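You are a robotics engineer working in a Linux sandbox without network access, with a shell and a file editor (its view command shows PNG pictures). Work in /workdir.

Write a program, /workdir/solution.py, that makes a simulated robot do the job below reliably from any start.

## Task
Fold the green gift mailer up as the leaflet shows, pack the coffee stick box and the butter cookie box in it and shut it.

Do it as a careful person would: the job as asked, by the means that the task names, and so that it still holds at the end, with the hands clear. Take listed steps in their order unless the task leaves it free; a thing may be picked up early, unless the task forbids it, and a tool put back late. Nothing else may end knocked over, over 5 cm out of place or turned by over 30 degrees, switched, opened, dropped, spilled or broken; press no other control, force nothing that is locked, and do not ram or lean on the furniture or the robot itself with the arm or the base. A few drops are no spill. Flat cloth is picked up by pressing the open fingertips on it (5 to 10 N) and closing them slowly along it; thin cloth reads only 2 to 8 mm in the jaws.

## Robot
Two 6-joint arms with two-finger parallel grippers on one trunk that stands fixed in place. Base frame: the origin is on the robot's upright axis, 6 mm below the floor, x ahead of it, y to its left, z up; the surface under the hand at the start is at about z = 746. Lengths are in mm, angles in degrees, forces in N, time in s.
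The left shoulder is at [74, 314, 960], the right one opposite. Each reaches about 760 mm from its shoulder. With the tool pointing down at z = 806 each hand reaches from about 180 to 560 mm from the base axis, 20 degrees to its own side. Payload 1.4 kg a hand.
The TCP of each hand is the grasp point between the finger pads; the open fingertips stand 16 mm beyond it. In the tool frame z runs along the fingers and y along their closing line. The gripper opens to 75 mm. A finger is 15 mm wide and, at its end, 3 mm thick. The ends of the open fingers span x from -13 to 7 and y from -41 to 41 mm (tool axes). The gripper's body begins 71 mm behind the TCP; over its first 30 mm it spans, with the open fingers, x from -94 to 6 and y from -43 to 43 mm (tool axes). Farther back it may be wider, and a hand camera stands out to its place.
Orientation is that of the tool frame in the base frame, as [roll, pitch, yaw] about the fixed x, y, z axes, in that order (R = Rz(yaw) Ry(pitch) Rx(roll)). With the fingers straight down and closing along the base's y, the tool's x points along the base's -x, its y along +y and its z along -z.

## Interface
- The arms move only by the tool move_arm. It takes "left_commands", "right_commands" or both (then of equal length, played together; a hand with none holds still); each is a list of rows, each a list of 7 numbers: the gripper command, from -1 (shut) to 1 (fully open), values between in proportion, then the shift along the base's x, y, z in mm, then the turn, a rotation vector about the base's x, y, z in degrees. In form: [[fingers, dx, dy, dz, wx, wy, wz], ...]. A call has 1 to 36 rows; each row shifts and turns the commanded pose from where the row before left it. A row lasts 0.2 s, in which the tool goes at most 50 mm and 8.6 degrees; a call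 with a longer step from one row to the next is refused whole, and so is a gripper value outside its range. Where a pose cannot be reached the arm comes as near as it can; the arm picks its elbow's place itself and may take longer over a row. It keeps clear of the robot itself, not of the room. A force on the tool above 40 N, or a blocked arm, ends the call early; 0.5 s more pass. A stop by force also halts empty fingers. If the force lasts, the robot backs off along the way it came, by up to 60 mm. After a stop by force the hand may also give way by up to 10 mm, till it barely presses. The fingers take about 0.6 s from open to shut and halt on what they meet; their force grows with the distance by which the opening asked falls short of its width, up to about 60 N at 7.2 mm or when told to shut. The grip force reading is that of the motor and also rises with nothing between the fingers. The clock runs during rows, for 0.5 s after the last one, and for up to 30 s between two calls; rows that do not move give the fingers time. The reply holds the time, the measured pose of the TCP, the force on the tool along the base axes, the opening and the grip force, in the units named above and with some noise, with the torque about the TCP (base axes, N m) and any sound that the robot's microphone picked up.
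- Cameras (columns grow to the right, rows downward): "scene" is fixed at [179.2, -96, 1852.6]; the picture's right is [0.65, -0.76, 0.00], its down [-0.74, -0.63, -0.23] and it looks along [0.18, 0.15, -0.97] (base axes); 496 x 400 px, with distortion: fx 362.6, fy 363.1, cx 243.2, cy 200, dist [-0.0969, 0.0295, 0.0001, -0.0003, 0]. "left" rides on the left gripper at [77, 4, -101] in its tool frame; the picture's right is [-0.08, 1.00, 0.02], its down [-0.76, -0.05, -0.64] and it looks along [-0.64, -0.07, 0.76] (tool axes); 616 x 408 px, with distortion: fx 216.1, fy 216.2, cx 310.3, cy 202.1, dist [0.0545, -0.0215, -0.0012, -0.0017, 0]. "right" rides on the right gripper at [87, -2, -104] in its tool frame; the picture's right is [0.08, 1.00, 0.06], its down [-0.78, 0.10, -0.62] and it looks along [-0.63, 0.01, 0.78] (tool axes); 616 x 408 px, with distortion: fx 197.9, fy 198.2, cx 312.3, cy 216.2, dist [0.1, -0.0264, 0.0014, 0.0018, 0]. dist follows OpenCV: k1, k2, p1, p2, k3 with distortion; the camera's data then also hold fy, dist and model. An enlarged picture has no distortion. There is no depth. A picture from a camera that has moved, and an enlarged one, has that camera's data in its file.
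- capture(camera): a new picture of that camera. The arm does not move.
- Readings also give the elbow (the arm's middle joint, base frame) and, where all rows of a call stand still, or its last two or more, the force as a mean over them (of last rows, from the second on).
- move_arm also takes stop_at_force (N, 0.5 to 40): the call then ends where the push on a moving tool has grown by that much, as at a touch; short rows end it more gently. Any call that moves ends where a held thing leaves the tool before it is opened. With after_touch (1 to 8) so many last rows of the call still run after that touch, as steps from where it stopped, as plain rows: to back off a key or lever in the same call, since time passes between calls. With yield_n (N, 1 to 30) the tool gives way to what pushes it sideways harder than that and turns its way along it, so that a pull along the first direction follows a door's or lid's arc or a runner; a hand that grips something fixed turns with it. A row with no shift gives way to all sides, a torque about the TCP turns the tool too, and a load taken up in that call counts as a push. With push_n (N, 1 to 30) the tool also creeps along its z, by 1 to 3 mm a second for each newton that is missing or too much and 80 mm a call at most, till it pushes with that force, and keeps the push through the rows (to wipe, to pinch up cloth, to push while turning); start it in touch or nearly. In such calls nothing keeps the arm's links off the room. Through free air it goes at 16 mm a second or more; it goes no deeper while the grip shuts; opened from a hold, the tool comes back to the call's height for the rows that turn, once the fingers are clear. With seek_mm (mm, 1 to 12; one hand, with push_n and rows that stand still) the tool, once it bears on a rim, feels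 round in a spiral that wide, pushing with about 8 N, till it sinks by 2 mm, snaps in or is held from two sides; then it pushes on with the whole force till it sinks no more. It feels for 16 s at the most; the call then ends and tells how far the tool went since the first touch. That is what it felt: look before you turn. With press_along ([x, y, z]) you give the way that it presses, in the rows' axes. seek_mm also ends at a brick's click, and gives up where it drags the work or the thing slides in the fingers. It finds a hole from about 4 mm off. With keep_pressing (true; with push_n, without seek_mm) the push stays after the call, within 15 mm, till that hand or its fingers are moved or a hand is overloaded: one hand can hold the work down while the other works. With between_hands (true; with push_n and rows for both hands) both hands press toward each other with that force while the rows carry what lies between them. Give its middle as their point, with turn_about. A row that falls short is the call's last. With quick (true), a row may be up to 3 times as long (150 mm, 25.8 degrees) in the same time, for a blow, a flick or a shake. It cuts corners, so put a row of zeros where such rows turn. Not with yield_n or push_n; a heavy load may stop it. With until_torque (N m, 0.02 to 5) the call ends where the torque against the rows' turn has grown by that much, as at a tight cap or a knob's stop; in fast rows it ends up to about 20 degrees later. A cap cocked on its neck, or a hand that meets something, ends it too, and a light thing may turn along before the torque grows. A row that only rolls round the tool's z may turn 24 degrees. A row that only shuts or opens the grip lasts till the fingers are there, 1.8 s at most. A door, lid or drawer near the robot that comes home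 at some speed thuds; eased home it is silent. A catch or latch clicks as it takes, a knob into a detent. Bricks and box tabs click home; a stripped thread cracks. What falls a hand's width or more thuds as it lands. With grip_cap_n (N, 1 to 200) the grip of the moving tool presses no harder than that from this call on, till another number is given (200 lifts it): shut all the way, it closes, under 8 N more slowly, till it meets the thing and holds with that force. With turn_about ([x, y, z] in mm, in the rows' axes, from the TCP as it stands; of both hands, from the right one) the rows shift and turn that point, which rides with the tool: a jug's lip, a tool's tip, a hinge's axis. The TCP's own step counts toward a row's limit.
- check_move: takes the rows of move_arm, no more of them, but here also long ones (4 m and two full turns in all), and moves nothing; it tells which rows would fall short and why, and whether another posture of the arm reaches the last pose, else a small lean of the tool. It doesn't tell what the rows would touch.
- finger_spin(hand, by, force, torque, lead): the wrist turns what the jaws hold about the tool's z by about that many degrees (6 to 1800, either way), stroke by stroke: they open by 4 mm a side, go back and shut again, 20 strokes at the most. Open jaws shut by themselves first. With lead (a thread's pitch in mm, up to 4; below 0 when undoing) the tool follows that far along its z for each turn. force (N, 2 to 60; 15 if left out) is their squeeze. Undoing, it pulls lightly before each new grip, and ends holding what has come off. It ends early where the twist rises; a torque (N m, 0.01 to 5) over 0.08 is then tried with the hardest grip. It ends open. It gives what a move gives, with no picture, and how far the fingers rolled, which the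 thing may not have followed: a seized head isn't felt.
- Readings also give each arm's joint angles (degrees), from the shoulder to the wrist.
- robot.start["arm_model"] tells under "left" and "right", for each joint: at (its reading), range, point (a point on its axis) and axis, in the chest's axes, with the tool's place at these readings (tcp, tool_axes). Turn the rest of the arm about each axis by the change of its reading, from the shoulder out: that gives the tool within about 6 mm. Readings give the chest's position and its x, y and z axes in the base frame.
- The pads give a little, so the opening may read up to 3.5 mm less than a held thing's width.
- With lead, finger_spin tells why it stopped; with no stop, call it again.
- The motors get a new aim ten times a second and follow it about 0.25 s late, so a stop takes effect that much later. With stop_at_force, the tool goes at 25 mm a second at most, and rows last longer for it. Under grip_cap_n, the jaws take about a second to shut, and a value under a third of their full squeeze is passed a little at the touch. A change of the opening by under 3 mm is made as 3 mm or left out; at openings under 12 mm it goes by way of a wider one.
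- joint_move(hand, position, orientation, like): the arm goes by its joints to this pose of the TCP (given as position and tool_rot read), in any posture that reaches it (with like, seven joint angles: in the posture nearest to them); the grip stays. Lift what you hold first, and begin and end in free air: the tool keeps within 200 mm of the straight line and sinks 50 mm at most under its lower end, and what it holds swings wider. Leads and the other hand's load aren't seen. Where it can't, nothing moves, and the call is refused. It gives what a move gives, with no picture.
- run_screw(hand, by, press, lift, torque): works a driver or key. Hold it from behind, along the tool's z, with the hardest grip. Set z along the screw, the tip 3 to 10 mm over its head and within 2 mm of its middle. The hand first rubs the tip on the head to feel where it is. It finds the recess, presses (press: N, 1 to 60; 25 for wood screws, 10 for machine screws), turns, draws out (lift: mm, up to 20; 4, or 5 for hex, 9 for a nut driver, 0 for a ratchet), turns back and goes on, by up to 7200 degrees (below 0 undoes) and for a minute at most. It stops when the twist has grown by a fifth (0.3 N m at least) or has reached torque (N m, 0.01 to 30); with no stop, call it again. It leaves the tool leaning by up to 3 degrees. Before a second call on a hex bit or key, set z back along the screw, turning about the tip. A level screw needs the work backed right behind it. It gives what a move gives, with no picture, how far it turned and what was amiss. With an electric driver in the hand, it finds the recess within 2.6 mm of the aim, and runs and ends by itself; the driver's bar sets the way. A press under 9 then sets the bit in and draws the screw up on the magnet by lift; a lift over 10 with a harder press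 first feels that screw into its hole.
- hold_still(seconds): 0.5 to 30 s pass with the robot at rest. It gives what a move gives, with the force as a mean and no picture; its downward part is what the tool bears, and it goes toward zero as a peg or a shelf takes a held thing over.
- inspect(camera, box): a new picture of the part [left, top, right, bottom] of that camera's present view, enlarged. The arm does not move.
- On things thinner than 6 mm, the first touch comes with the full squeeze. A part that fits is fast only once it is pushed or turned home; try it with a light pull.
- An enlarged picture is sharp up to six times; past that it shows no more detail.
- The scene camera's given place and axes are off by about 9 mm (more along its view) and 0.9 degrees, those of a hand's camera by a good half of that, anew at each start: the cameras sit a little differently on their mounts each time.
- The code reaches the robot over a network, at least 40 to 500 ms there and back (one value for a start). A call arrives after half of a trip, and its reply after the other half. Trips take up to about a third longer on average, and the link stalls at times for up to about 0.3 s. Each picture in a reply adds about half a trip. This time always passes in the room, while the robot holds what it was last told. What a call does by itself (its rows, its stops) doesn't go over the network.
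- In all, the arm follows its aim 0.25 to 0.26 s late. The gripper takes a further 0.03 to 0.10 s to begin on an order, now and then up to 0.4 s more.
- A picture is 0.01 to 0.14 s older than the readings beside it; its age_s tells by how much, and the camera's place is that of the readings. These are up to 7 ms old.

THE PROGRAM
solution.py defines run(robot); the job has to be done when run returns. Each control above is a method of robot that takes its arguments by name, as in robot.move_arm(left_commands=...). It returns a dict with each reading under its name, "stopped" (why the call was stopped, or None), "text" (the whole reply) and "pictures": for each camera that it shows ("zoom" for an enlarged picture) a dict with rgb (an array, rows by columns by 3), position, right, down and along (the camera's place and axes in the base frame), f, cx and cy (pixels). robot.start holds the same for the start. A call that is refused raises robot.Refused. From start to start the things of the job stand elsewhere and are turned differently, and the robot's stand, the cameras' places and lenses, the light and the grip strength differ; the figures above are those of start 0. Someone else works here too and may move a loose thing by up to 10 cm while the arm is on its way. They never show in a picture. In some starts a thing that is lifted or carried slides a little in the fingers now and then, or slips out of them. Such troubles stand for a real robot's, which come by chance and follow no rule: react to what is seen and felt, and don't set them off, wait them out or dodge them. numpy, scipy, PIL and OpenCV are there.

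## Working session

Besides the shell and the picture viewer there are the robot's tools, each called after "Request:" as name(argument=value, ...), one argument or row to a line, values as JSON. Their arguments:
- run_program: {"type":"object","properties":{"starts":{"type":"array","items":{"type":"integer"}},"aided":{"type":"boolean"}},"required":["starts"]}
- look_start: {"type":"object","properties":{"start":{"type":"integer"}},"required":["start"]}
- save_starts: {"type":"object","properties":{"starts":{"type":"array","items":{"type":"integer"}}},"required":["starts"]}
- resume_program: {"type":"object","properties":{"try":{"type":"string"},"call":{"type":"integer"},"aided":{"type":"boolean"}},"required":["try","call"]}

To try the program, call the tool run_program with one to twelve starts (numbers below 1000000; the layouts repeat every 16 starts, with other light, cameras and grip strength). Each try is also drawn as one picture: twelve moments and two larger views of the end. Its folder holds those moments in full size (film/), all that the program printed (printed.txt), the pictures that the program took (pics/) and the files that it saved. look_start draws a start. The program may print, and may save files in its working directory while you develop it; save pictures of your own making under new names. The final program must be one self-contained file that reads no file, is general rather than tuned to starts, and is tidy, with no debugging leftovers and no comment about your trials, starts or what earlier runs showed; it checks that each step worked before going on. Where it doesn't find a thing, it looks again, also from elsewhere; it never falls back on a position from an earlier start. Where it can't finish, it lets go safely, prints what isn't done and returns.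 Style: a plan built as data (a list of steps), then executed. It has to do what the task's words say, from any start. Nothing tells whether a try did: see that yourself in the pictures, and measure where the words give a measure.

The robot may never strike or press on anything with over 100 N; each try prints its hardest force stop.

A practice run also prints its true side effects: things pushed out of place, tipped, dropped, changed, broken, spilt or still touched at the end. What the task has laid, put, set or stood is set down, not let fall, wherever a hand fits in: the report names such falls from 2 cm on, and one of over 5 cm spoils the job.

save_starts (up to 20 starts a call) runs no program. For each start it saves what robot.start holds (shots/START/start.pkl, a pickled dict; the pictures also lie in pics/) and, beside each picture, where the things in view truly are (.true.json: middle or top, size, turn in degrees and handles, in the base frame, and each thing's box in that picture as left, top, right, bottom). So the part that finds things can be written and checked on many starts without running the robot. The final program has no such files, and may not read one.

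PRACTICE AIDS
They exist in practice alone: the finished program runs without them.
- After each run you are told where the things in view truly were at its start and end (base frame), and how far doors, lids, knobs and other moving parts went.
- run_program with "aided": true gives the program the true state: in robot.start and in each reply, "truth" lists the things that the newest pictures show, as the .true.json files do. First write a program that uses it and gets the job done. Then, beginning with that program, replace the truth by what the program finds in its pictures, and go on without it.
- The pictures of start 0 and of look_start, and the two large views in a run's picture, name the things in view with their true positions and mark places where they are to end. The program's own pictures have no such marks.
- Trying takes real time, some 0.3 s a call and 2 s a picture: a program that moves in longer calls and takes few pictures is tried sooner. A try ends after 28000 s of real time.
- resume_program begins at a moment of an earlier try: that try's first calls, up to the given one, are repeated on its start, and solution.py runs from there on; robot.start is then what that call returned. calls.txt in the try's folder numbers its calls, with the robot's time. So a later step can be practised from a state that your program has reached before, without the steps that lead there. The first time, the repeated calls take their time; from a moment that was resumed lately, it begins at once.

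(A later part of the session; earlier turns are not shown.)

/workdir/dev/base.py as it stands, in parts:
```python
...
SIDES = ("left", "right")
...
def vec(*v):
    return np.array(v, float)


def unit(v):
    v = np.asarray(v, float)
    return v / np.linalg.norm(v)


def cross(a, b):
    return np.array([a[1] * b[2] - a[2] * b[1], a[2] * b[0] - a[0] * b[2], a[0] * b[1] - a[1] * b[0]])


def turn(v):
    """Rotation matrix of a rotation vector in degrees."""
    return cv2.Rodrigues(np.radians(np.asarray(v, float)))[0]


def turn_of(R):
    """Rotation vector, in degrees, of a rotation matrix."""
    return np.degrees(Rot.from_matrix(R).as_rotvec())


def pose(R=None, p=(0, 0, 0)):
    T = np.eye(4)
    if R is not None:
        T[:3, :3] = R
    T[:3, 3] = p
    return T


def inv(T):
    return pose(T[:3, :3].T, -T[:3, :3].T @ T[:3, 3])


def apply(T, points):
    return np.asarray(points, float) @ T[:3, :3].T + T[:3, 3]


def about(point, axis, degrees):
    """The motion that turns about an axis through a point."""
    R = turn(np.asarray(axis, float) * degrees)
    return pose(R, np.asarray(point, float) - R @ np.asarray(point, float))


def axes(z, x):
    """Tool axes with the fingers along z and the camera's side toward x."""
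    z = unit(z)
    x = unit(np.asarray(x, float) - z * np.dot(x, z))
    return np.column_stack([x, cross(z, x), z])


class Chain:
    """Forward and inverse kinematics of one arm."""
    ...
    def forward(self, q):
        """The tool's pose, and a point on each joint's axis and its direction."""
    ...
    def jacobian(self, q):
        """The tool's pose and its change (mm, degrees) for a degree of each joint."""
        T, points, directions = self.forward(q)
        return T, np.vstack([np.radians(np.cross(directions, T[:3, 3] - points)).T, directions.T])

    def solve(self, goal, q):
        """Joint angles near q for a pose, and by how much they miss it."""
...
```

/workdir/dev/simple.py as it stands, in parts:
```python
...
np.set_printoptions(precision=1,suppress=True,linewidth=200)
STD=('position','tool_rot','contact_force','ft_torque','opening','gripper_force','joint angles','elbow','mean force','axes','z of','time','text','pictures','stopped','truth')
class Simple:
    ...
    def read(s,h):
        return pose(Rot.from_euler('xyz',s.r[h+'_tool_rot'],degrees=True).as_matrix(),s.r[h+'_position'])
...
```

View /workdir/pics/m.png

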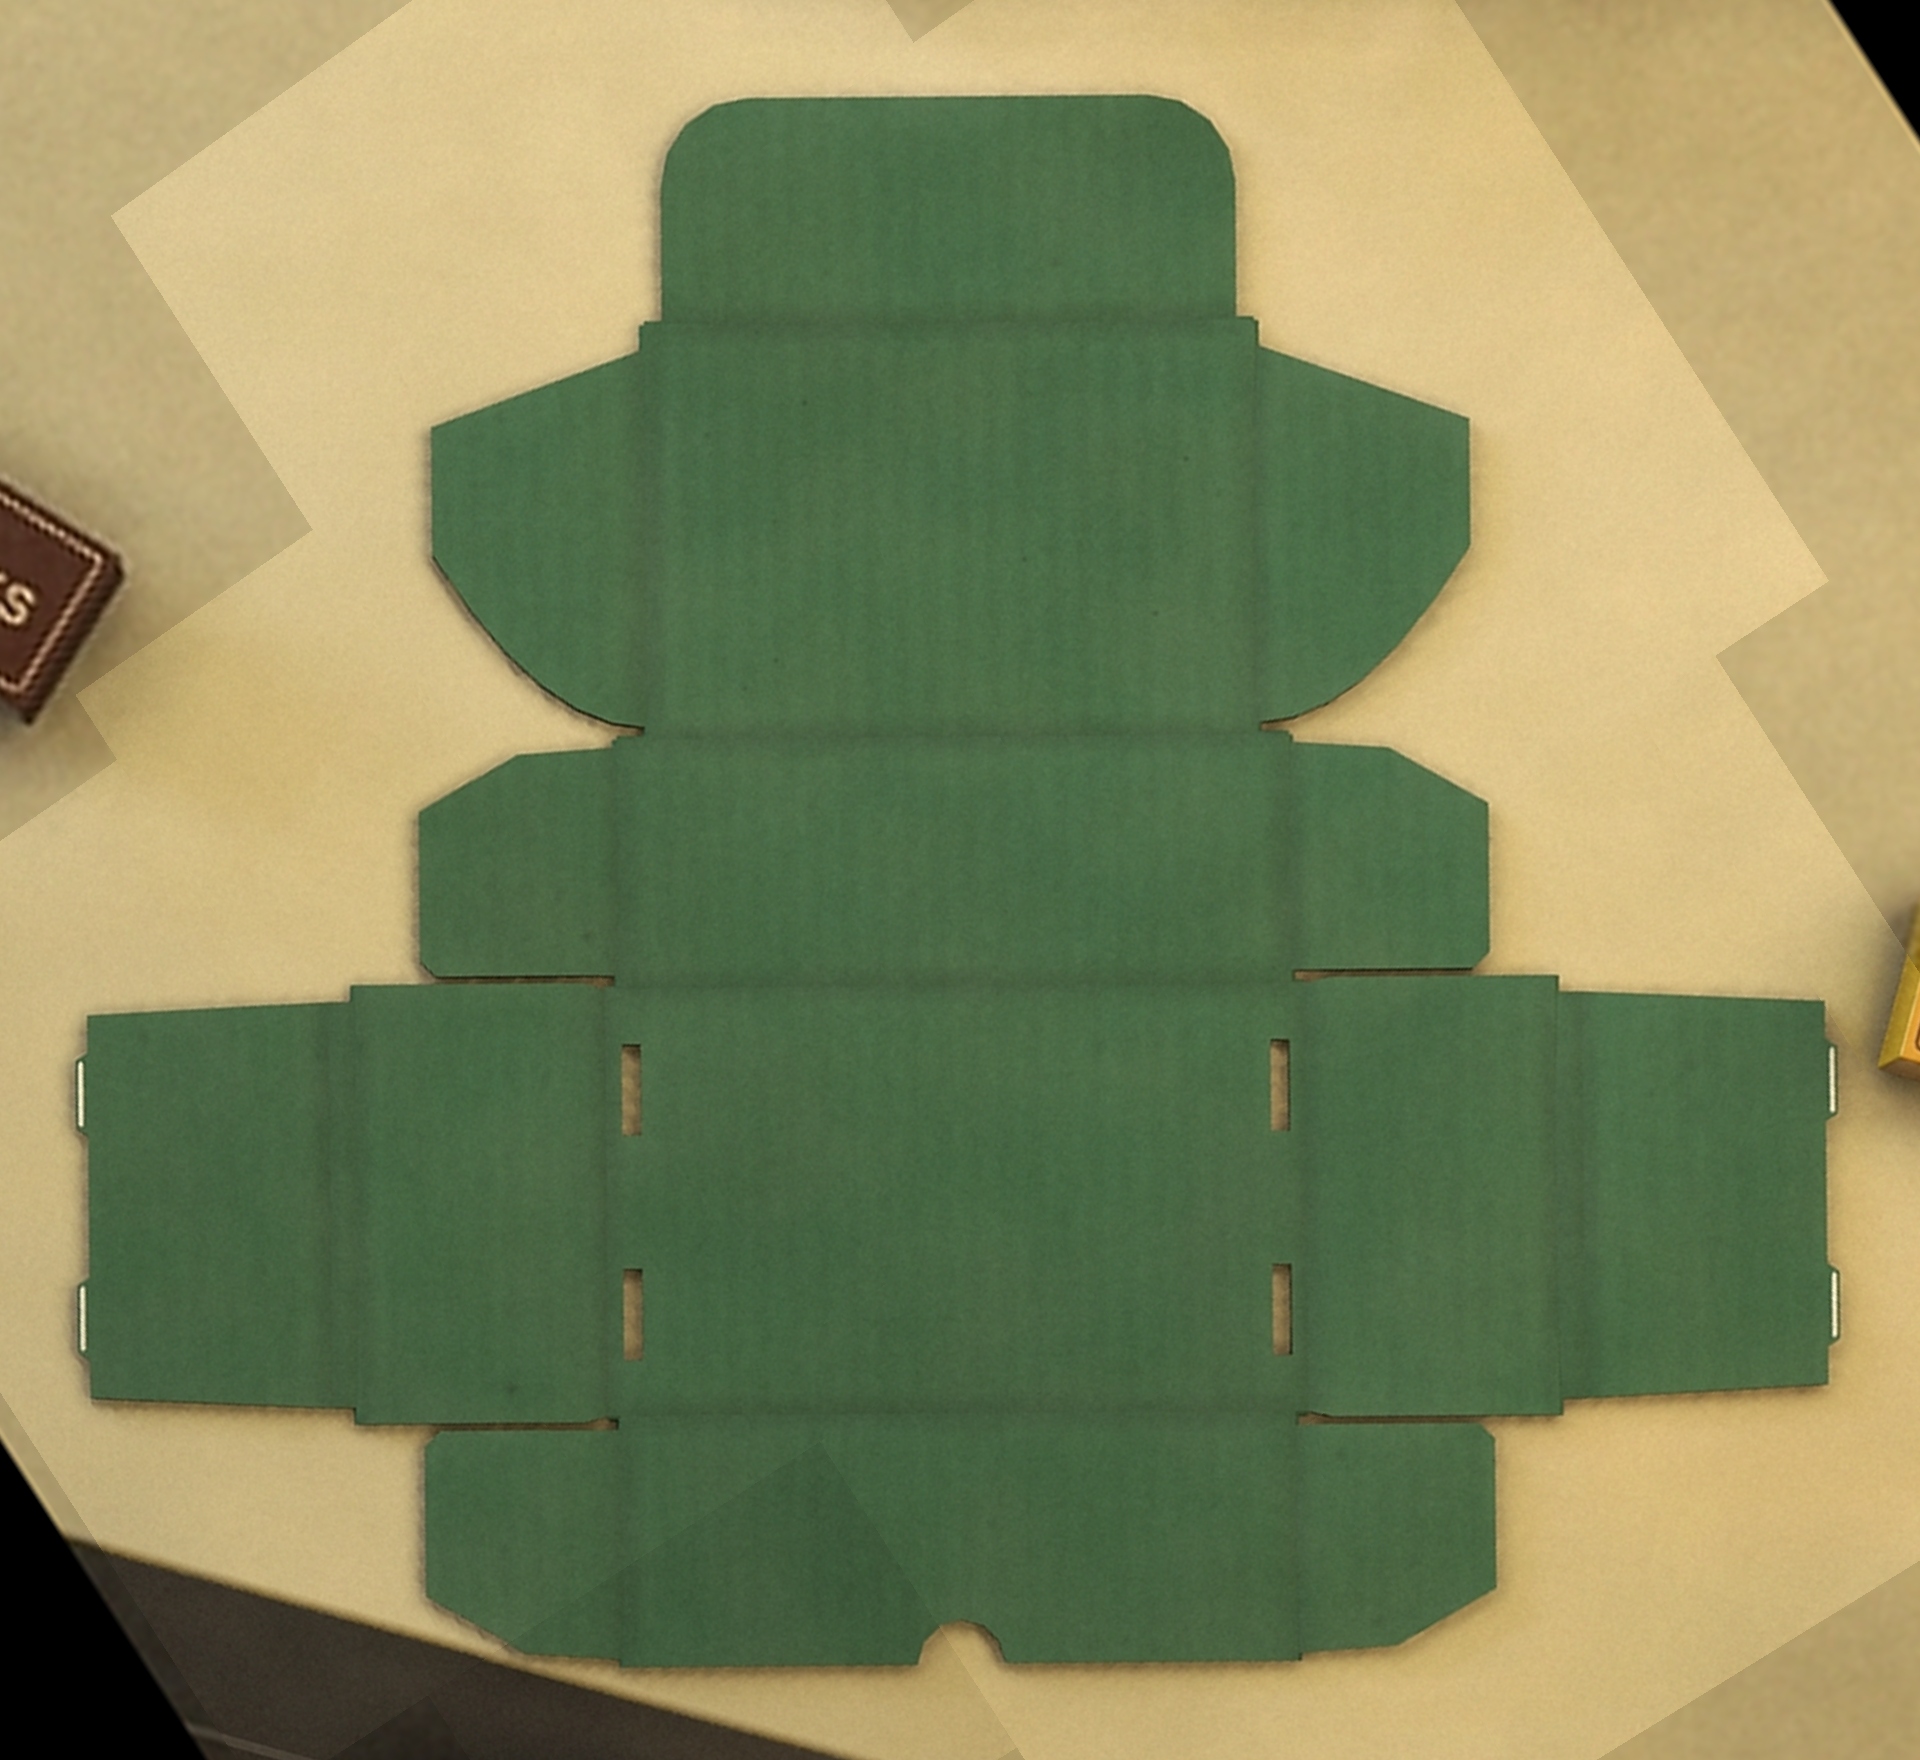

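```bash
cd /workdir; cat > dev/vision.py <<'E'


# ---------------------------------------------------------------- the mailer's shape
# The mailer's frame lies in the middle plane of its floor: x toward the lid, y to the left, z up.

HALF = 1.5


class Panel:
    """A stiff piece of the blank: its outline, which of its edges are cut, and its crease."""

    def __init__(self, parent, pivot, axis, outline, creases, more_edges=()):
        self.parent, self.pivot, self.axis = parent, vec(*pivot, 0), vec(*axis, 0)
        self.outline = np.array([(x, y, 0) for x, y in outline], float)
        ends = np.roll(self.outline, -1, 0)
        sense = np.sign(np.cross(self.outline, ends)[:, 2].sum())
        self.outward = np.array([sense * unit(cross(b - a, Z)) for a, b in zip(self.outline, ends)])
        self.limit = (self.outward * self.outline).sum(1)
        points, normals, cut = [], [], []
        for i, (a, b) in enumerate(zip(self.outline, ends)):
            count = int(np.linalg.norm(b - a) / 5)
            points += [a + (b - a) * (k + 0.5) / count for k in range(count)]
            normals += [self.outward[i]] * count
            cut += [i not in creases] * count
        self.points, self.normals, self.cut = np.array(points), np.array(normals), np.array(cut)


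def make_panels():
    def both(half):
        return half + [(x, -y) for x, y in reversed(half)]

    panels = {
        "floor": Panel(None, (0, 0), (1, 0), both([(-54, 88), (54, 88)]), (0, 1, 2, 3)),
        "front": Panel("floor", (-54, 0), (0, 1), both([(-116.6, 85.2), (-54, 85.2)]), (0, 1, 2)),
        "back": Panel("floor", (54, 0), (0, -1), both([(54, 85.2), (117, 85.2)]), (0, 1, 2, 3)),
        "lid": Panel("back", (117, 0), (0, -1), both([(117, 76.5), (221.4, 76.5)]), (0, 1, 2, 3)),
        "tuck": Panel("lid", (221.4, 0), (0, -1), both([(221.4, 72.2), (254, 72.2), (263, 70.4), (270.5, 65.5),
                                                       (275.5, 58), (277.3, 49.5)]), (11,)),
    }
    for side, s in zip(SIDES, (1, -1)):
        def add(name, parent, crease, outline, creases):
            panels[f"{side} {name}"] = Panel(parent, (0, s * crease), (s, 0), [(x, s * y) for x, y in outline], creases)

        ear = [(56.8, 85), (56.8, 130.5), (60.5, 134.3), (99, 134.3), (113, 110), (115, 85)]
        add("front ear", "front", 85, [(-x, y) for x, y in ear], (5,))
        add("back ear", "back", 85, ear, (5,))
        add("outer", "floor", 88, [(-55, 88), (-55, 151.2), (55, 151.2), (55, 88)], (1, 3))
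        add("top", f"{side} outer", 151.2, [(-51.2, 151.2), (-51, 158.1), (51, 158.1), (51.2, 151.2)], (1, 3))
        add("inner", f"{side} top", 158.1, [(-51, 158.1), (-48, 218.2), (48, 218.2), (51, 158.1)], (3,))
        add("wing", "lid", 76.5, [(118.6, 76.5), (120.5, 86), (124.3, 95), (129.5, 103.3), (136.3, 111), (147, 120.5),
                                  (163, 130.3), (195, 130.3), (214.2, 76.5)], (8,))
    return panels


PANELS = make_panels()
CREASES = [name for name in PANELS if name != "floor"]


def frames(place, angles):
    """For each panel, the pose that takes its points from the flat blank to where they are now."""
    found = {"floor": place}
    for name in CREASES:
        panel = PANELS[name]
        found[name] = found[panel.parent] @ about(panel.pivot, panel.axis, angles.get(name, 0.0))
    return found


def ancestors(name):
    return [] if name == "floor" else [name] + ancestors(PANELS[name].parent)


def hidden(eye, points, owner, placed):
    """Which points lie behind a panel other than their own."""
    covered = np.zeros(len(points), bool)
    for k, (name, panel) in enumerate(PANELS.items()):
        back = inv(placed[name])
        e, p = apply(back, eye), apply(back, points)
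        crossing = (p[:, 2] * np.sign(e[2]) < -0.5) & (owner != k)
        hit = e + (p - e) * (e[2] / np.where(crossing, e[2] - p[:, 2], 1))[:, None]
        covered |= crossing & (hit @ panel.outward.T < panel.limit + 2).all(1)
    return covered


def hand_pieces(opening):
    """The hand as convex pieces, each given by its corners in the tool frame."""
    def block(xs, ys, zs):
        return np.array([(x, y, z) for x in xs for y in ys for z in zs], float)

    pieces = [block((-93, 7), (-40, 40), (-86, -62)), block((-72, -15), (-29, 29), (-180, -86))]
    for s in (1, -1):
        def level(z, x, thickness):
            return block((x, 7), (s * opening / 2, s * (opening / 2 + thickness)), (z,))

        pieces.append(np.vstack([level(16, -5.5, 2.4), level(-10, -28, 7)]))
        pieces.append(np.vstack([level(-10, -28, 7), level(-45, -65, 20), level(-52, -65, 23)]))
        pieces.append(np.vstack([level(-45, -65, 20), level(-53, -92, 23), level(-66, -92, 23)]))
    return pieces


# ---------------------------------------------------------------- seeing

class View:
    """A picture with its lens; `place` is the camera's pose (x right, y down, z along its view)."""

    def __init__(self, picture):
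        self.rgb = np.ascontiguousarray(picture["rgb"], np.uint8)
        self.smooth = cv2.GaussianBlur(self.rgb.astype(np.float32), (0, 0), 0.7)
        self.f = vec(picture["f"], picture.get("fy", picture["f"]))
        self.centre = vec(picture["cx"], picture["cy"]) - PIXEL_MIDDLE
        self.dist = np.array(picture.get("dist", np.zeros(5)), float)
        R = np.column_stack([picture["right"], picture["down"], picture["along"]])
        self.given = pose(Rot.from_matrix(R).as_matrix(), picture["position"])
        self.place = self.given
        self.blocked = np.zeros(self.rgb.shape[:2], np.uint8)

    def lens(self, q):
        """Pixels of points in the camera's frame; those outside its view come out far off the picture."""
        xy = q[..., :2] / np.maximum(q[..., 2:], 1.0)
        x, y = xy[..., 0], xy[..., 1]
        r2 = np.minimum(x * x + y * y, self.widest())
        k1, k2, p1, p2, k3 = self.dist
        radial = 1 + r2 * (k1 + r2 * (k2 + r2 * k3))
        bent = np.stack([x * radial + 2 * p1 * x * y + p2 * (r2 + 2 * x * x),
                         y * radial + p1 * (r2 + 2 * y * y) + 2 * p2 * x * y], -1)
        return np.where((x * x + y * y < 25)[..., None], bent, np.clip(xy, -50, 50)) * self.f + self.centre

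    def widest(self):
        return 1.15 * float(np.sum((np.maximum(self.centre, self.rgb.shape[1::-1] - self.centre) / self.f) ** 2))

    def project(self, points):
        return self.lens(apply(inv(self.place), points))

    def rays(self, pixels):
        """Directions, in the camera's frame, toward these pixels."""
        K = np.array([[self.f[0], 0, self.centre[0]], [0, self.f[1], self.centre[1]], [0, 0, 1]])
        xy = cv2.undistortPoints(np.array(pixels, float).reshape(-1, 1, 2), K, self.dist).reshape(-1, 2)
        return np.column_stack([xy, np.ones(len(xy))])

    def inside(self, pixels, margin=2):
        return ((pixels >= margin) & (pixels <= vec(*self.rgb.shape[1::-1]) - 1 - margin)).all(-1)

    def block(self, pieces, margin):
        """Marks what these convex pieces cover as not to be looked at."""
        mask = np.zeros_like(self.blocked)
        for piece in pieces:
            q = apply(inv(self.place), piece)
            if (q[:, 2] > 10).sum() > 2:
                cv2.fillConvexPoly(mask, cv2.convexHull(np.round(self.lens(q[q[:, 2] > 10])).astype(np.int32)), 1)
        self.blocked |= cv2.dilate(mask, cv2.getStructuringElement(cv2.MORPH_ELLIPSE, (2 * margin + 1,) * 2))


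PIXEL_MIDDLE = 0.5


def sample(image, pixels, how=cv2.INTER_LINEAR):
    pixels = np.asarray(pixels, np.float32)
    return cv2.remap(image, pixels[..., 0], pixels[..., 1], how, borderMode=cv2.BORDER_REPLICATE)


def greenness(rgb):
    r, g, b = (rgb[..., k] + 6.0 for k in range(3))
    return np.log(g) - 0.62 * np.log(r) - 0.38 * np.log(b)


GREEN = 0.2


def edge_matches(view, placed, reach):
    """Pairs the model's visible cut edges with edges of green card in the picture, up to `reach` pixels away.

    Gives the points, their panels, the change of the pixel along the edge's normal for a shift of each point,
    and how far along that normal the picture's edge lies (nan where there is none)."""
    eye = view.place[:3, 3]
    points, outward, faces, owner = [], [], [], []
    for k, (name, panel) in enumerate(PANELS.items()):
        T = placed[name]
        points.append(apply(T, panel.points[panel.cut]))
        outward.append(panel.normals[panel.cut] @ T[:3, :3].T)
        faces.append(np.tile(T[:3, 2] * np.sign(T[:3, 2] @ (eye - T[:3, 3])), (panel.cut.sum(), 1)))
        owner += [k] * panel.cut.sum()
    points, outward, faces, owner = np.vstack(points), np.vstack(outward), np.vstack(faces), np.array(owner)
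    toward = (eye - points) / np.linalg.norm(eye - points, axis=1)[:, None]
    near = points + HALF * faces
    rim = np.where(((outward * toward).sum(1) > 0)[:, None], points - HALF * faces, near)
    pixels = view.project(rim)
    keep = view.inside(pixels, 4) & ((faces * toward).sum(1) > 0.15) & ~hidden(eye, near, owner, placed)
    rim, near, outward, faces, owner, pixels = (a[keep] for a in (rim, near, outward, faces, owner, pixels))
    if not len(rim):
        return rim, owner, rim, np.zeros(0)
    slope = np.stack([view.project(rim + 0.1 * e) - pixels for e in (X, Y, Z)], -1) / 0.1
    along = np.einsum("nij,nj->ni", slope, np.cross(outward, faces))
    normal = np.column_stack([along[:, 1], -along[:, 0]]) / np.linalg.norm(along, axis=1)[:, None]
    normal *= np.sign(np.einsum("ni,nij,nj->n", normal, slope, outward))[:, None]
    thickness = np.clip(np.round(((pixels - view.project(near)) * normal).sum(1)), 0, 10).astype(int)
    steps = np.arange(-reach - 16, reach + 6)
    lines = pixels[:, None] + steps[None, :, None] * normal[:, None]
    colours = sample(view.smooth, lines)
    free = (sample(view.blocked, lines, cv2.INTER_NEAREST) == 0) & view.inside(lines)
    green = greenness(colours)
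    strength = np.zeros(green.shape)
    strength[:, 1:-1] = np.linalg.norm(colours[:, 2:] - colours[:, :-2], axis=2)
    at = np.arange(16, len(steps) - 5)
    rows = np.arange(len(rim))[:, None]
    within = np.minimum(green[rows, at - 3 - thickness[:, None]], green[rows, at - 5 - thickness[:, None]])
    beyond = np.maximum(green[:, at + 3], green[:, at + 5])
    good = ((within > GREEN) & (beyond < GREEN) & free[:, at - 3] & free[:, at + 3] & (strength[:, at] > 12)
            & (strength[:, at] >= strength[:, at - 1]) & (strength[:, at] > strength[:, at + 1]))
    score = good * strength[:, at] * np.exp(-0.5 * (steps[at] / (0.6 * reach)) ** 2)
    best, rows = at[score.argmax(1)], rows[:, 0]
    a, b, c = (strength[rows, best + k] for k in (-1, 0, 1))
    offset = steps[best] + 0.5 * (a - c) / np.minimum(a - 2 * b + c, -1e-6)
    return rim, owner, np.einsum("ni,nij->nj", normal, slope), np.where(score.max(1) > 0, offset, np.nan)


def nudged(T, twist):
    """A pose shifted (mm) and turned about its own origin (degrees), along the base's axes."""
    return pose(turn(twist[3:]) @ T[:3, :3], T[:3, 3] + twist[:3])


def twist_between(a, b):
    return np.r_[b[:3, 3] - a[:3, 3], turn_of(b[:3, :3] @ a[:3, :3].T)]


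def twist_rows(points, origin, gradient):
    return np.hstack([gradient, np.radians(np.cross(points - origin, gradient))])


def fit_camera(view, placed, spread, reaches=(30, 20, 12, 8, 5, 3, 3)):
    """Moves the camera till the model's edges lie on the picture's. Gives the share that fit, and the certainty."""
    prior, firm = view.place, np.diag(1 / np.asarray(spread, float) ** 2)
    for reach in reaches:
        points, _, gradient, offset = edge_matches(view, placed, reach)
        found = np.isfinite(offset)
        J, r = -twist_rows(points[found], view.place[:3, 3], gradient[found]), offset[found]
        step = np.zeros(6)
        for _ in range(4):
            w = 1 / (1 + ((r - J @ step) / (0.25 * reach)) ** 2) ** 2
            certainty = (J.T * w) @ J
            step = np.linalg.solve(certainty + firm, (J.T * w) @ r + firm @ twist_between(view.place, prior))
        view.place = nudged(view.place, step)
    return (np.abs(r - J @ step) < 1).sum() / max(len(offset), 30), certainty
E
cat > dev/dbg.py <<'E'

def overlay(view,placed,reach=3,sc=2):
    im=cv2.resize(view.rgb,None,fx=sc,fy=sc,interpolation=cv2.INTER_CUBIC)
    im=(255*(im/255)**0.75).astype('uint8')
    P,o,g,off=edge_matches(view,placed,reach)
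    for p,f in zip(view.project(P) if len(P) else [],off):
        c=(255,0,0) if not np.isfinite(f) else (0,255,255) if abs(f)<1 else (255,0,255)
        cv2.circle(im,tuple(np.round((p+.5)*sc-.5).astype(int).tolist()),1,c,-1)
    cs,_=cv2.findContours(cv2.resize(view.blocked,None,fx=sc,fy=sc),cv2.RETR_LIST,cv2.CHAIN_APPROX_SIMPLE)
    cv2.drawContours(im,cs,-1,(90,90,255),1)
    return im
def sheet(ims,n,path,labels=None):
    h=max(i.shape[0] for i in ims);w=max(i.shape[1] for i in ims)
    M=np.zeros((h*((len(ims)+n-1)//n),w*n,3),'uint8')
    for k,i in enumerate(ims):
        M[k//n*h:k//n*h+i.shape[0],k%n*w:k%n*w+i.shape[1]]=i
        cv2.putText(M,str(labels[k] if labels else k),(k%n*w+3,k//n*h+14),0,.5,(0,0,0),3);cv2.putText(M,str(labels[k] if labels else k),(k%n*w+3,k//n*h+14),0,.5,(0,255,255),1)
    cv2.imwrite(path,M[...,::-1])
E
cat > /tmp/t.py <<'E'
for f in ('base','vision','dbg'): exec(open(f'/workdir/dev/{f}.py').read())
import pickle,time
np.set_printoptions(precision=1,suppress=True,linewidth=200)
L=[e for e in pickle.load(open('runs/006_start14/log.pkl','rb')) if e['cam']!='scene']
B=pose(turn([0,0,20]),[403,41,750]);F=frames(B,{})
ims=[];D=[]
for e in L:
    h=e['cam'];r=e['read'];T=pose(Rot.from_euler('xyz',r[h+'_tool_rot'],degrees=True).as_matrix(),r[h+'_position'])
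    v=View(e['pic']);v.block([apply(T,p) for p in hand_pieces(r[h+'_opening'])],8)
    t=time.time();sh,C=fit_camera(v,F,[15,15,15,4,4,4],(40,30,30,20,12,8,5,3,3))
    Xc=inv(T)@v.given; Tt=v.place@inv(Xc)
    q=np.array(r[h+'_joint angles'])[Chain.USED]
    print(h[0],round(sh,2),twist_between(T,Tt),q,round(time.time()-t,2),np.sqrt(np.diag(np.linalg.inv(C)))[:3],twist_between(e['cmd'][h],T))
    ims.append(overlay(v,F,sc=1));D.append((h,q,T,v.given,v.place,C,sh))
sheet(ims[1::4]+ims[2:3],3,'pics/m.png');pickle.dump(D,open('/tmp/D.pkl','wb'))
E
python3 /tmp/t.py
```

```text
l 0.68 [ 7.9  7.5 -5.6  1.9 -1.8  0.1] [ 61.3   8.4 124.6  46.2 116.6 -57.9] 0.03 [0.5 0.8 0.7] [-1.6 -1.   0.3 -0.4  0.1  0.3]
l 0.58 [ 4.5  2.  -6.1  2.2 -0.  -0.2] [15.7 54.5 62.3 69.5 98.4 27.1] 0.02 [0.7 0.8 0.6] [-0.2 -0.2  2.   0.2  0.  -0.4]
l 0.61 [ 4.   5.8 -9.4  2.4 -0.2  0.8] [ 43.4  -4.  137.8  22.8  87.3 -78.5] 0.03 [0.5 0.5 0.5] [-0.3  0.5  0.8 -0.  -0.4  0.3]
l 0.49 [ 3.8  3.8 -4.8  2.  -0.6  0. ] [ 38.2  37.9  92.1  47.  113.5 -57.3] 0.03 [0.5 0.6 0.2] [-0.9 -2.   1.  -0.3 -0.1 -0.1]
l 0.62 [ 4.2  2.2 -6.4  2.  -0.4  0.3] [ 30.7  43.9  69.5  53.2 107.3   0.3] 0.02 [0.9 1.1 1.1] [ 0.5  0.   2.6 -0.  -0.2 -0.2]
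l 0.51 [  0.4  -1.  -11.1   2.6   1.   -0.4] [  3.   28.4 125.3  35.8  52.4  74. ] 0.03 [0.6 0.6 0.5] [-1.8  0.3  0.8  0.1 -0.2 -0.4]
l 0.72 [ 5.4  3.  -8.6  1.6  0.3  1.1] [ 25.   28.  110.2   7.5  89.5  12.6] 0.02 [0.4 0.6 0.7] [ 1.5 -0.8  5.5 -0.4  0.2  0.3]
l 0.55 [ 4.2  4.  -8.3  2.  -0.   0.9] [ 40.2  17.2 116.7  18.7 101.1 -68.6] 0.03 [0.4 0.5 0.3] [-0.1 -2.2  2.5 -0.2  0.   0.2]
l 0.62 [ 1.5  0.6 -9.1  2.8  0.1 -0.2] [ 23.7  24.2 100.   60.5  59.1 -12.8] 0.03 [0.4 0.5 0.5] [ 0.   0.9  2.7  0.4 -0.2 -0.2]
l 0.56 [ 3.   2.1 -9.   2.7 -0.3 -0.4] [21.6 42.8 69.4 81.8 78.7 20. ] 0.03 [1.1 0.8 0.5] [-0.8 -1.6  1.1 -0.2 -0.1 -0.2]
l 0.61 [  1.4   3.2 -10.9   2.8   0.4   0. ] [17.5 59.4 41.1 81.2 81.4 72.1] 0.02 [0.6 1.  0.3] [ 0.4 -0.3  0.4 -0.1  0.  -0.1]
l 0.42 [ -1.9  -0.8 -11.2   2.7   0.9  -0.7] [  5.5  51.3  76.   69.7  57.5 101.2] 0.02 [0.6 0.8 0.4] [-0.6 -1.3  2.   0.  -0.5 -0.5]
l 0.45 [  3.   -0.1 -10.3   2.8   0.9   0.4] [ 12.3  22.5 134.   17.1  48.9  44.8] 0.03 [0.4 0.7 0.6] [ 1.3  0.7  1.9  0.1 -0.1  0.3]
l 0.53 [ 9.4  6.1 -2.8  1.6 -2.1 -0.5] [ 55.5  39.6  96.2  60.8 130.9 -35.3] 0.03 [0.7 0.8 0.6] [-1.3 -0.8  1.7 -0.5 -0.3  0.4]
l 0.3 [ 7.6  5.2 -4.   1.7 -1.3 -0.5] [ 40.   37.9  87.3  68.5 115.5 -12.3] 0.03 [1.3 2.4 0.7] [ 1.4 -1.9  4.   0.  -0.2 -0.4]
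l 0.76 [ 9.3  6.9 -0.6  2.  -1.6 -0.7] [ 35.7  40.6  91.4  59.8 133.2  54.1] 0.02 [0.4 1.4 0.9] [-1.4 -1.8  1.4 -0.6  0.1  0. ]
r 0.67 [-3.   6.3 -0.2  1.6  0.5 -2.4] [ 44.5   8.3 145.4 -25.   84.9 -47.6] 0.03 [0.5 0.5 0.8] [ 1.5  0.9  0.2  0.1  0.2 -0.1]
r 0.65 [ 4.5  0.  -3.4  0.   0.9 -2.6] [24.8 61.8 54.8 38.7 63.7 70.9] 0.02 [0.7 1.2 0.4] [ 1.   2.7  3.6 -0.2 -0.2  0.1]
r 0.54 [-2.8  1.8 -7.3  1.9 -0.6 -2.7] [ 56.1  40.9  82.3  33.7 116.7 -74.4] 0.03 [0.6 0.8 0.3] [ 0.8  1.7  3.3  0.5  0.1 -0.1]
r 0.58 [ 4.9  1.6 -2.7 -0.1  0.9 -2.3] [ 14.8  31.7 116.8  13.1  50.3  68.1] 0.03 [0.4 0.8 0.9] [ 0.1  0.8  1.  -0.3 -0.2  0.3]
r 0.56 [-5.2  4.  -3.6  0.7 -0.6 -3.3] [ 44.7  23.   99.6  49.4  87.7 -75.2] 0.03 [0.5 0.5 0.6] [ 0.2  0.1  2.8  0.4 -0.2 -0.1]
r 0.55 [-5.7  3.7 -1.7  0.7  0.4 -2.9] [ 23.9  40.   89.4  24.5  65.  -77.5] 0.03 [0.2 0.2 0.3] [ 1.8  0.8  1.7 -0.1 -0.  -0.1]
r 0.68 [-0.1  6.4 -1.7  1.  -0.3 -3. ] [ 37.5  30.   90.   33.4  90.  -17.4] 0.03 [0.6 0.7 0.5] [ 0.8  0.8  2.8  0.5 -0.2  0.1]
r 0.54 [ 3.2  4.4 -1.7 -0.8  0.8 -2.3] [12.8 51.7 77.8 46.2 45.6 18.1] 0.03 [0.4 0.3 0.5] [ 1.   0.9  2.7 -0.3 -0.4  0.1]
r 0.53 [-2.2  5.4 -2.  -0.3 -0.3 -3.2] [ 28.   42.8  77.4  56.9  69.8 -49.4] 0.03 [0.4 0.3 0.4] [-0.3  1.2  3.2  0.4 -0.3 -0.1]
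r 0.48 [ 4.4  4.6 -4.3  0.8 -1.4 -3.1] [ 45.2  40.8  85.7  51.1 109.1  34. ] 0.03 [0.4 0.9 0.7] [ 1.6  0.2  3.5  0.7 -0.2  0.1]
r 0.52 [ 0.2 -3.6 -7.  -0.5  0.2 -2.8] [ 17.1  57.4  45.3  81.8  65.7 109.8] 0.02 [1.  1.1 0.4] [ 0.7  1.   1.2 -0.  -0.1  0.2]
r 0.54 [-5.7  1.4 -3.3  1.   0.4 -3. ] [ 32.1  43.2  73.2  33.2  72.3 -87.7] 0.03 [0.4 0.4 0.5] [ 1.9  1.   5.9  0.4 -0.5 -0.2]
r 0.79 [-3.4  3.8 -1.   0.6  0.6 -2.9] [ 34.4  35.3  86.3  25.6  67.1 -53.6] 0.02 [1.  0.7 0.6] [ 0.1  2.2  2.   0.2 -0.6  0.2]
r 0.66 [ 5.1  2.1  1.   1.6 -0.4 -2.6] [ 41.4  11.1 127.4  10.4 107.3  65. ] 0.03 [0.4 1.2 0.6] [ 1.3  0.1  3.   0.  -0.2 -0.1]
r 0.51 [-4.7  3.1 -4.2 -0.3 -1.  -3.2] [ 45.2  53.   55.7  75.2  82.1 -84.1] 0.03 [0.8 1.3 0.8] [ 2.6  1.1  3.3 -0.1 -0.3 -0.3]
r 0.6 [ 2.8  5.9  0.   0.4 -0.  -3. ] [ 27.8  21.5 113.6  21.5  76.6   7.4] 0.03 [0.4 0.5 0.5] [-0.6  1.2  0.6  0.  -0.3  0.2]
```

View /workdir/pics/m.png

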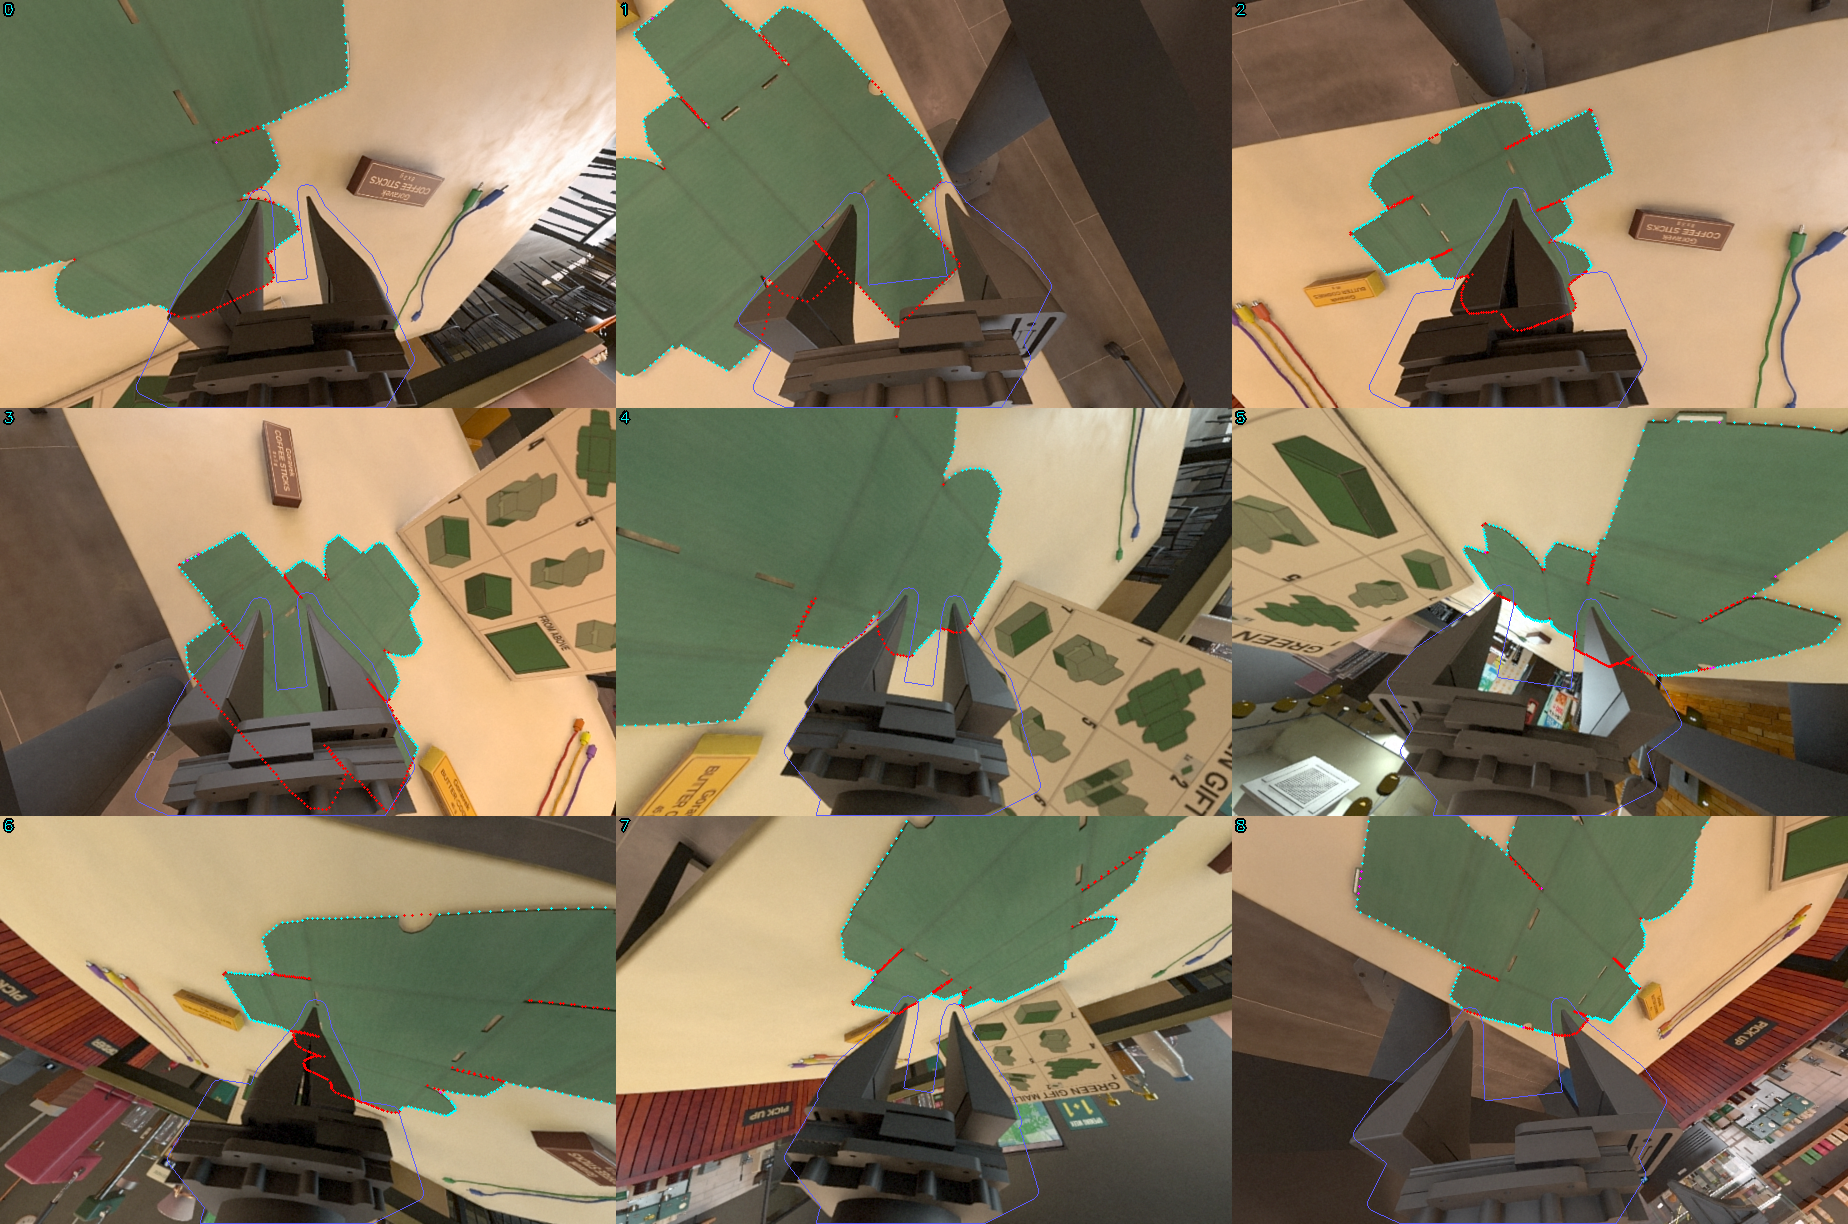

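```bash
cd /workdir; cat > /tmp/t2.py <<'E'
for f in ('base','vision','dbg'): exec(open(f'/workdir/dev/{f}.py').read())
import pickle,time
np.set_printoptions(precision=2,suppress=True,linewidth=200)
D=pickle.load(open('/tmp/D.pkl','rb'));st=pickle.load(open('shots/14/start.pkl','rb'))
def adj(R,d): # twist in axes R at offset d from tcp -> twist at tcp in base
    A=np.zeros((6,6));A[:3,:3]=R;A[3:,3:]=R;A[:3,3:]=np.radians(np.cross(R.T,d)).T;return A
for h in SIDES:
    ch=Chain(st,h)
    for name in ('off','off+grav','off+grav+base','off+grav+base+gain'):
        A=[];y=[];fk=[]
        for hh,q,T,G,P,C,sh in D:
            if hh!=h: continue
            Tt=P@inv(G)@T;Tf,J=ch.jacobian(q);_,pts,dirs=ch.forward(q)
            fk.append(twist_between(Tf,T))
            cols=[J,adj(T[:3,:3],np.zeros(3))]
            if 'grav' in name:
                masses=[((pts[1]+pts[2])/2,1.2,1),((pts[2]+pts[3])/2,0.9,2),(pts[3],.4,2),(apply(T,[-44,0,-170]),0.7,4),(apply(T,[-40,0,-90]),0.7,5)]
                tau=np.array([sum(dirs[j]@cross(p-pts[j],-Z*9.81*m)/1000 for p,m,l in masses if l>=j) for j in range(6)])
                cols.append((J*tau)[:,1:5])
            if 'base' in name: cols.append(adj(np.eye(3),T[:3,3]-[400,40,750]))
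            if 'gain' in name: cols.append(J*(q-ch.at)/100)
            A.append(np.hstack(cols));y.append(twist_between(T,Tt))
        W=np.tile([1,1,1,4,4,4],len(A));A=np.vstack(A);y=np.hstack(y)
        x=np.linalg.solve((A.T*W**2)@A+0.01*np.eye(A.shape[1]),(A.T*W**2)@y)
        r=(y-A@x).reshape(-1,6)
        print(h,name,r.std(0),np.abs(r).max(0));print('    ',x)
    print(np.abs(fk).max(0))
E
python3 /tmp/t2.py
```

```text
left off [1.63 2.07 1.62 0.24 0.35 0.11] [3.74 4.1  3.13 0.42 0.61 0.37]
     [ 0.15  0.69 -0.89  1.05  2.41  1.88 -0.99 -0.58  7.57  0.14 -0.15  1.55]
left off+grav [1.09 2.02 1.14 0.26 0.27 0.15] [2.49 4.34 2.16 0.57 0.54 0.42]
     [ 0.12  1.62 -1.03  1.16  2.27  0.23 -0.75 -1.41  7.77 -0.08 -0.2  -0.06 -0.08 -0.01  0.69 -0.18]
left off+grav+base [0.56 0.62 0.38 0.09 0.11 0.1 ] [1.26 0.97 0.89 0.29 0.23 0.22]
     [-0.21  0.24  0.63  0.85  1.92  0.33 -2.22 -0.44  6.58  0.14 -0.31 -0.82  0.06  0.05  0.61  1.34  9.07 -6.29  7.62 -0.28 -1.57 -1.19]
left off+grav+base+gain [0.46 0.55 0.35 0.1  0.1  0.1 ] [1.08 1.1  0.71 0.28 0.22 0.2 ]
     [ 0.17  0.16  1.33  0.7   1.98  0.41 -2.53 -0.66  5.69  0.14 -0.34 -0.67  0.11 -0.07  0.68  1.78  8.77 -6.14  6.84 -0.3  -1.46 -1.15 -0.56 -1.42 -0.64 -0.06  0.54  0.07]
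[0.38 0.55 0.44 0.09 0.11 0.12]
right off [1.21 1.27 0.85 0.18 0.22 0.12] [3.84 2.6  2.24 0.36 0.5  0.3 ]
     [ 0.14 -0.48  1.19 -1.48  0.47  1.09 -4.5   2.94  2.69  0.27 -0.    2.02]
right off+grav [0.92 1.09 0.77 0.24 0.16 0.1 ] [3.09 2.07 1.73 0.51 0.35 0.28]
     [ 0.13 -0.88 -0.1  -1.5   0.39  1.4  -4.46  2.32  3.49  0.31  0.06  1.73  0.02  0.27  0.03  0.69]
right off+grav+base [0.55 0.38 0.35 0.1  0.08 0.1 ] [1.05 0.76 0.78 0.3  0.21 0.16]
     [-0.01 -0.57 -0.22 -0.55 -0.03  1.52 -4.16  1.84  3.68  0.29  0.    1.12  0.07  0.07  0.34  0.92  0.72  0.28  1.31  0.09 -0.73 -0.55]
right off+grav+base+gain [0.34 0.36 0.29 0.08 0.06 0.07] [0.68 0.77 0.66 0.26 0.18 0.15]
     [ 0.39 -0.11 -0.28 -0.82 -0.09  1.63 -4.59  1.75  2.14  0.27 -0.06  1.04  0.06  0.09 -0.2  -0.2   1.53  1.31  2.16  0.2  -0.96 -0.51 -0.72 -0.52 -0.55 -1.   -1.22 -0.09]
[0.46 0.75 0.56 0.1  0.11 0.13]
```

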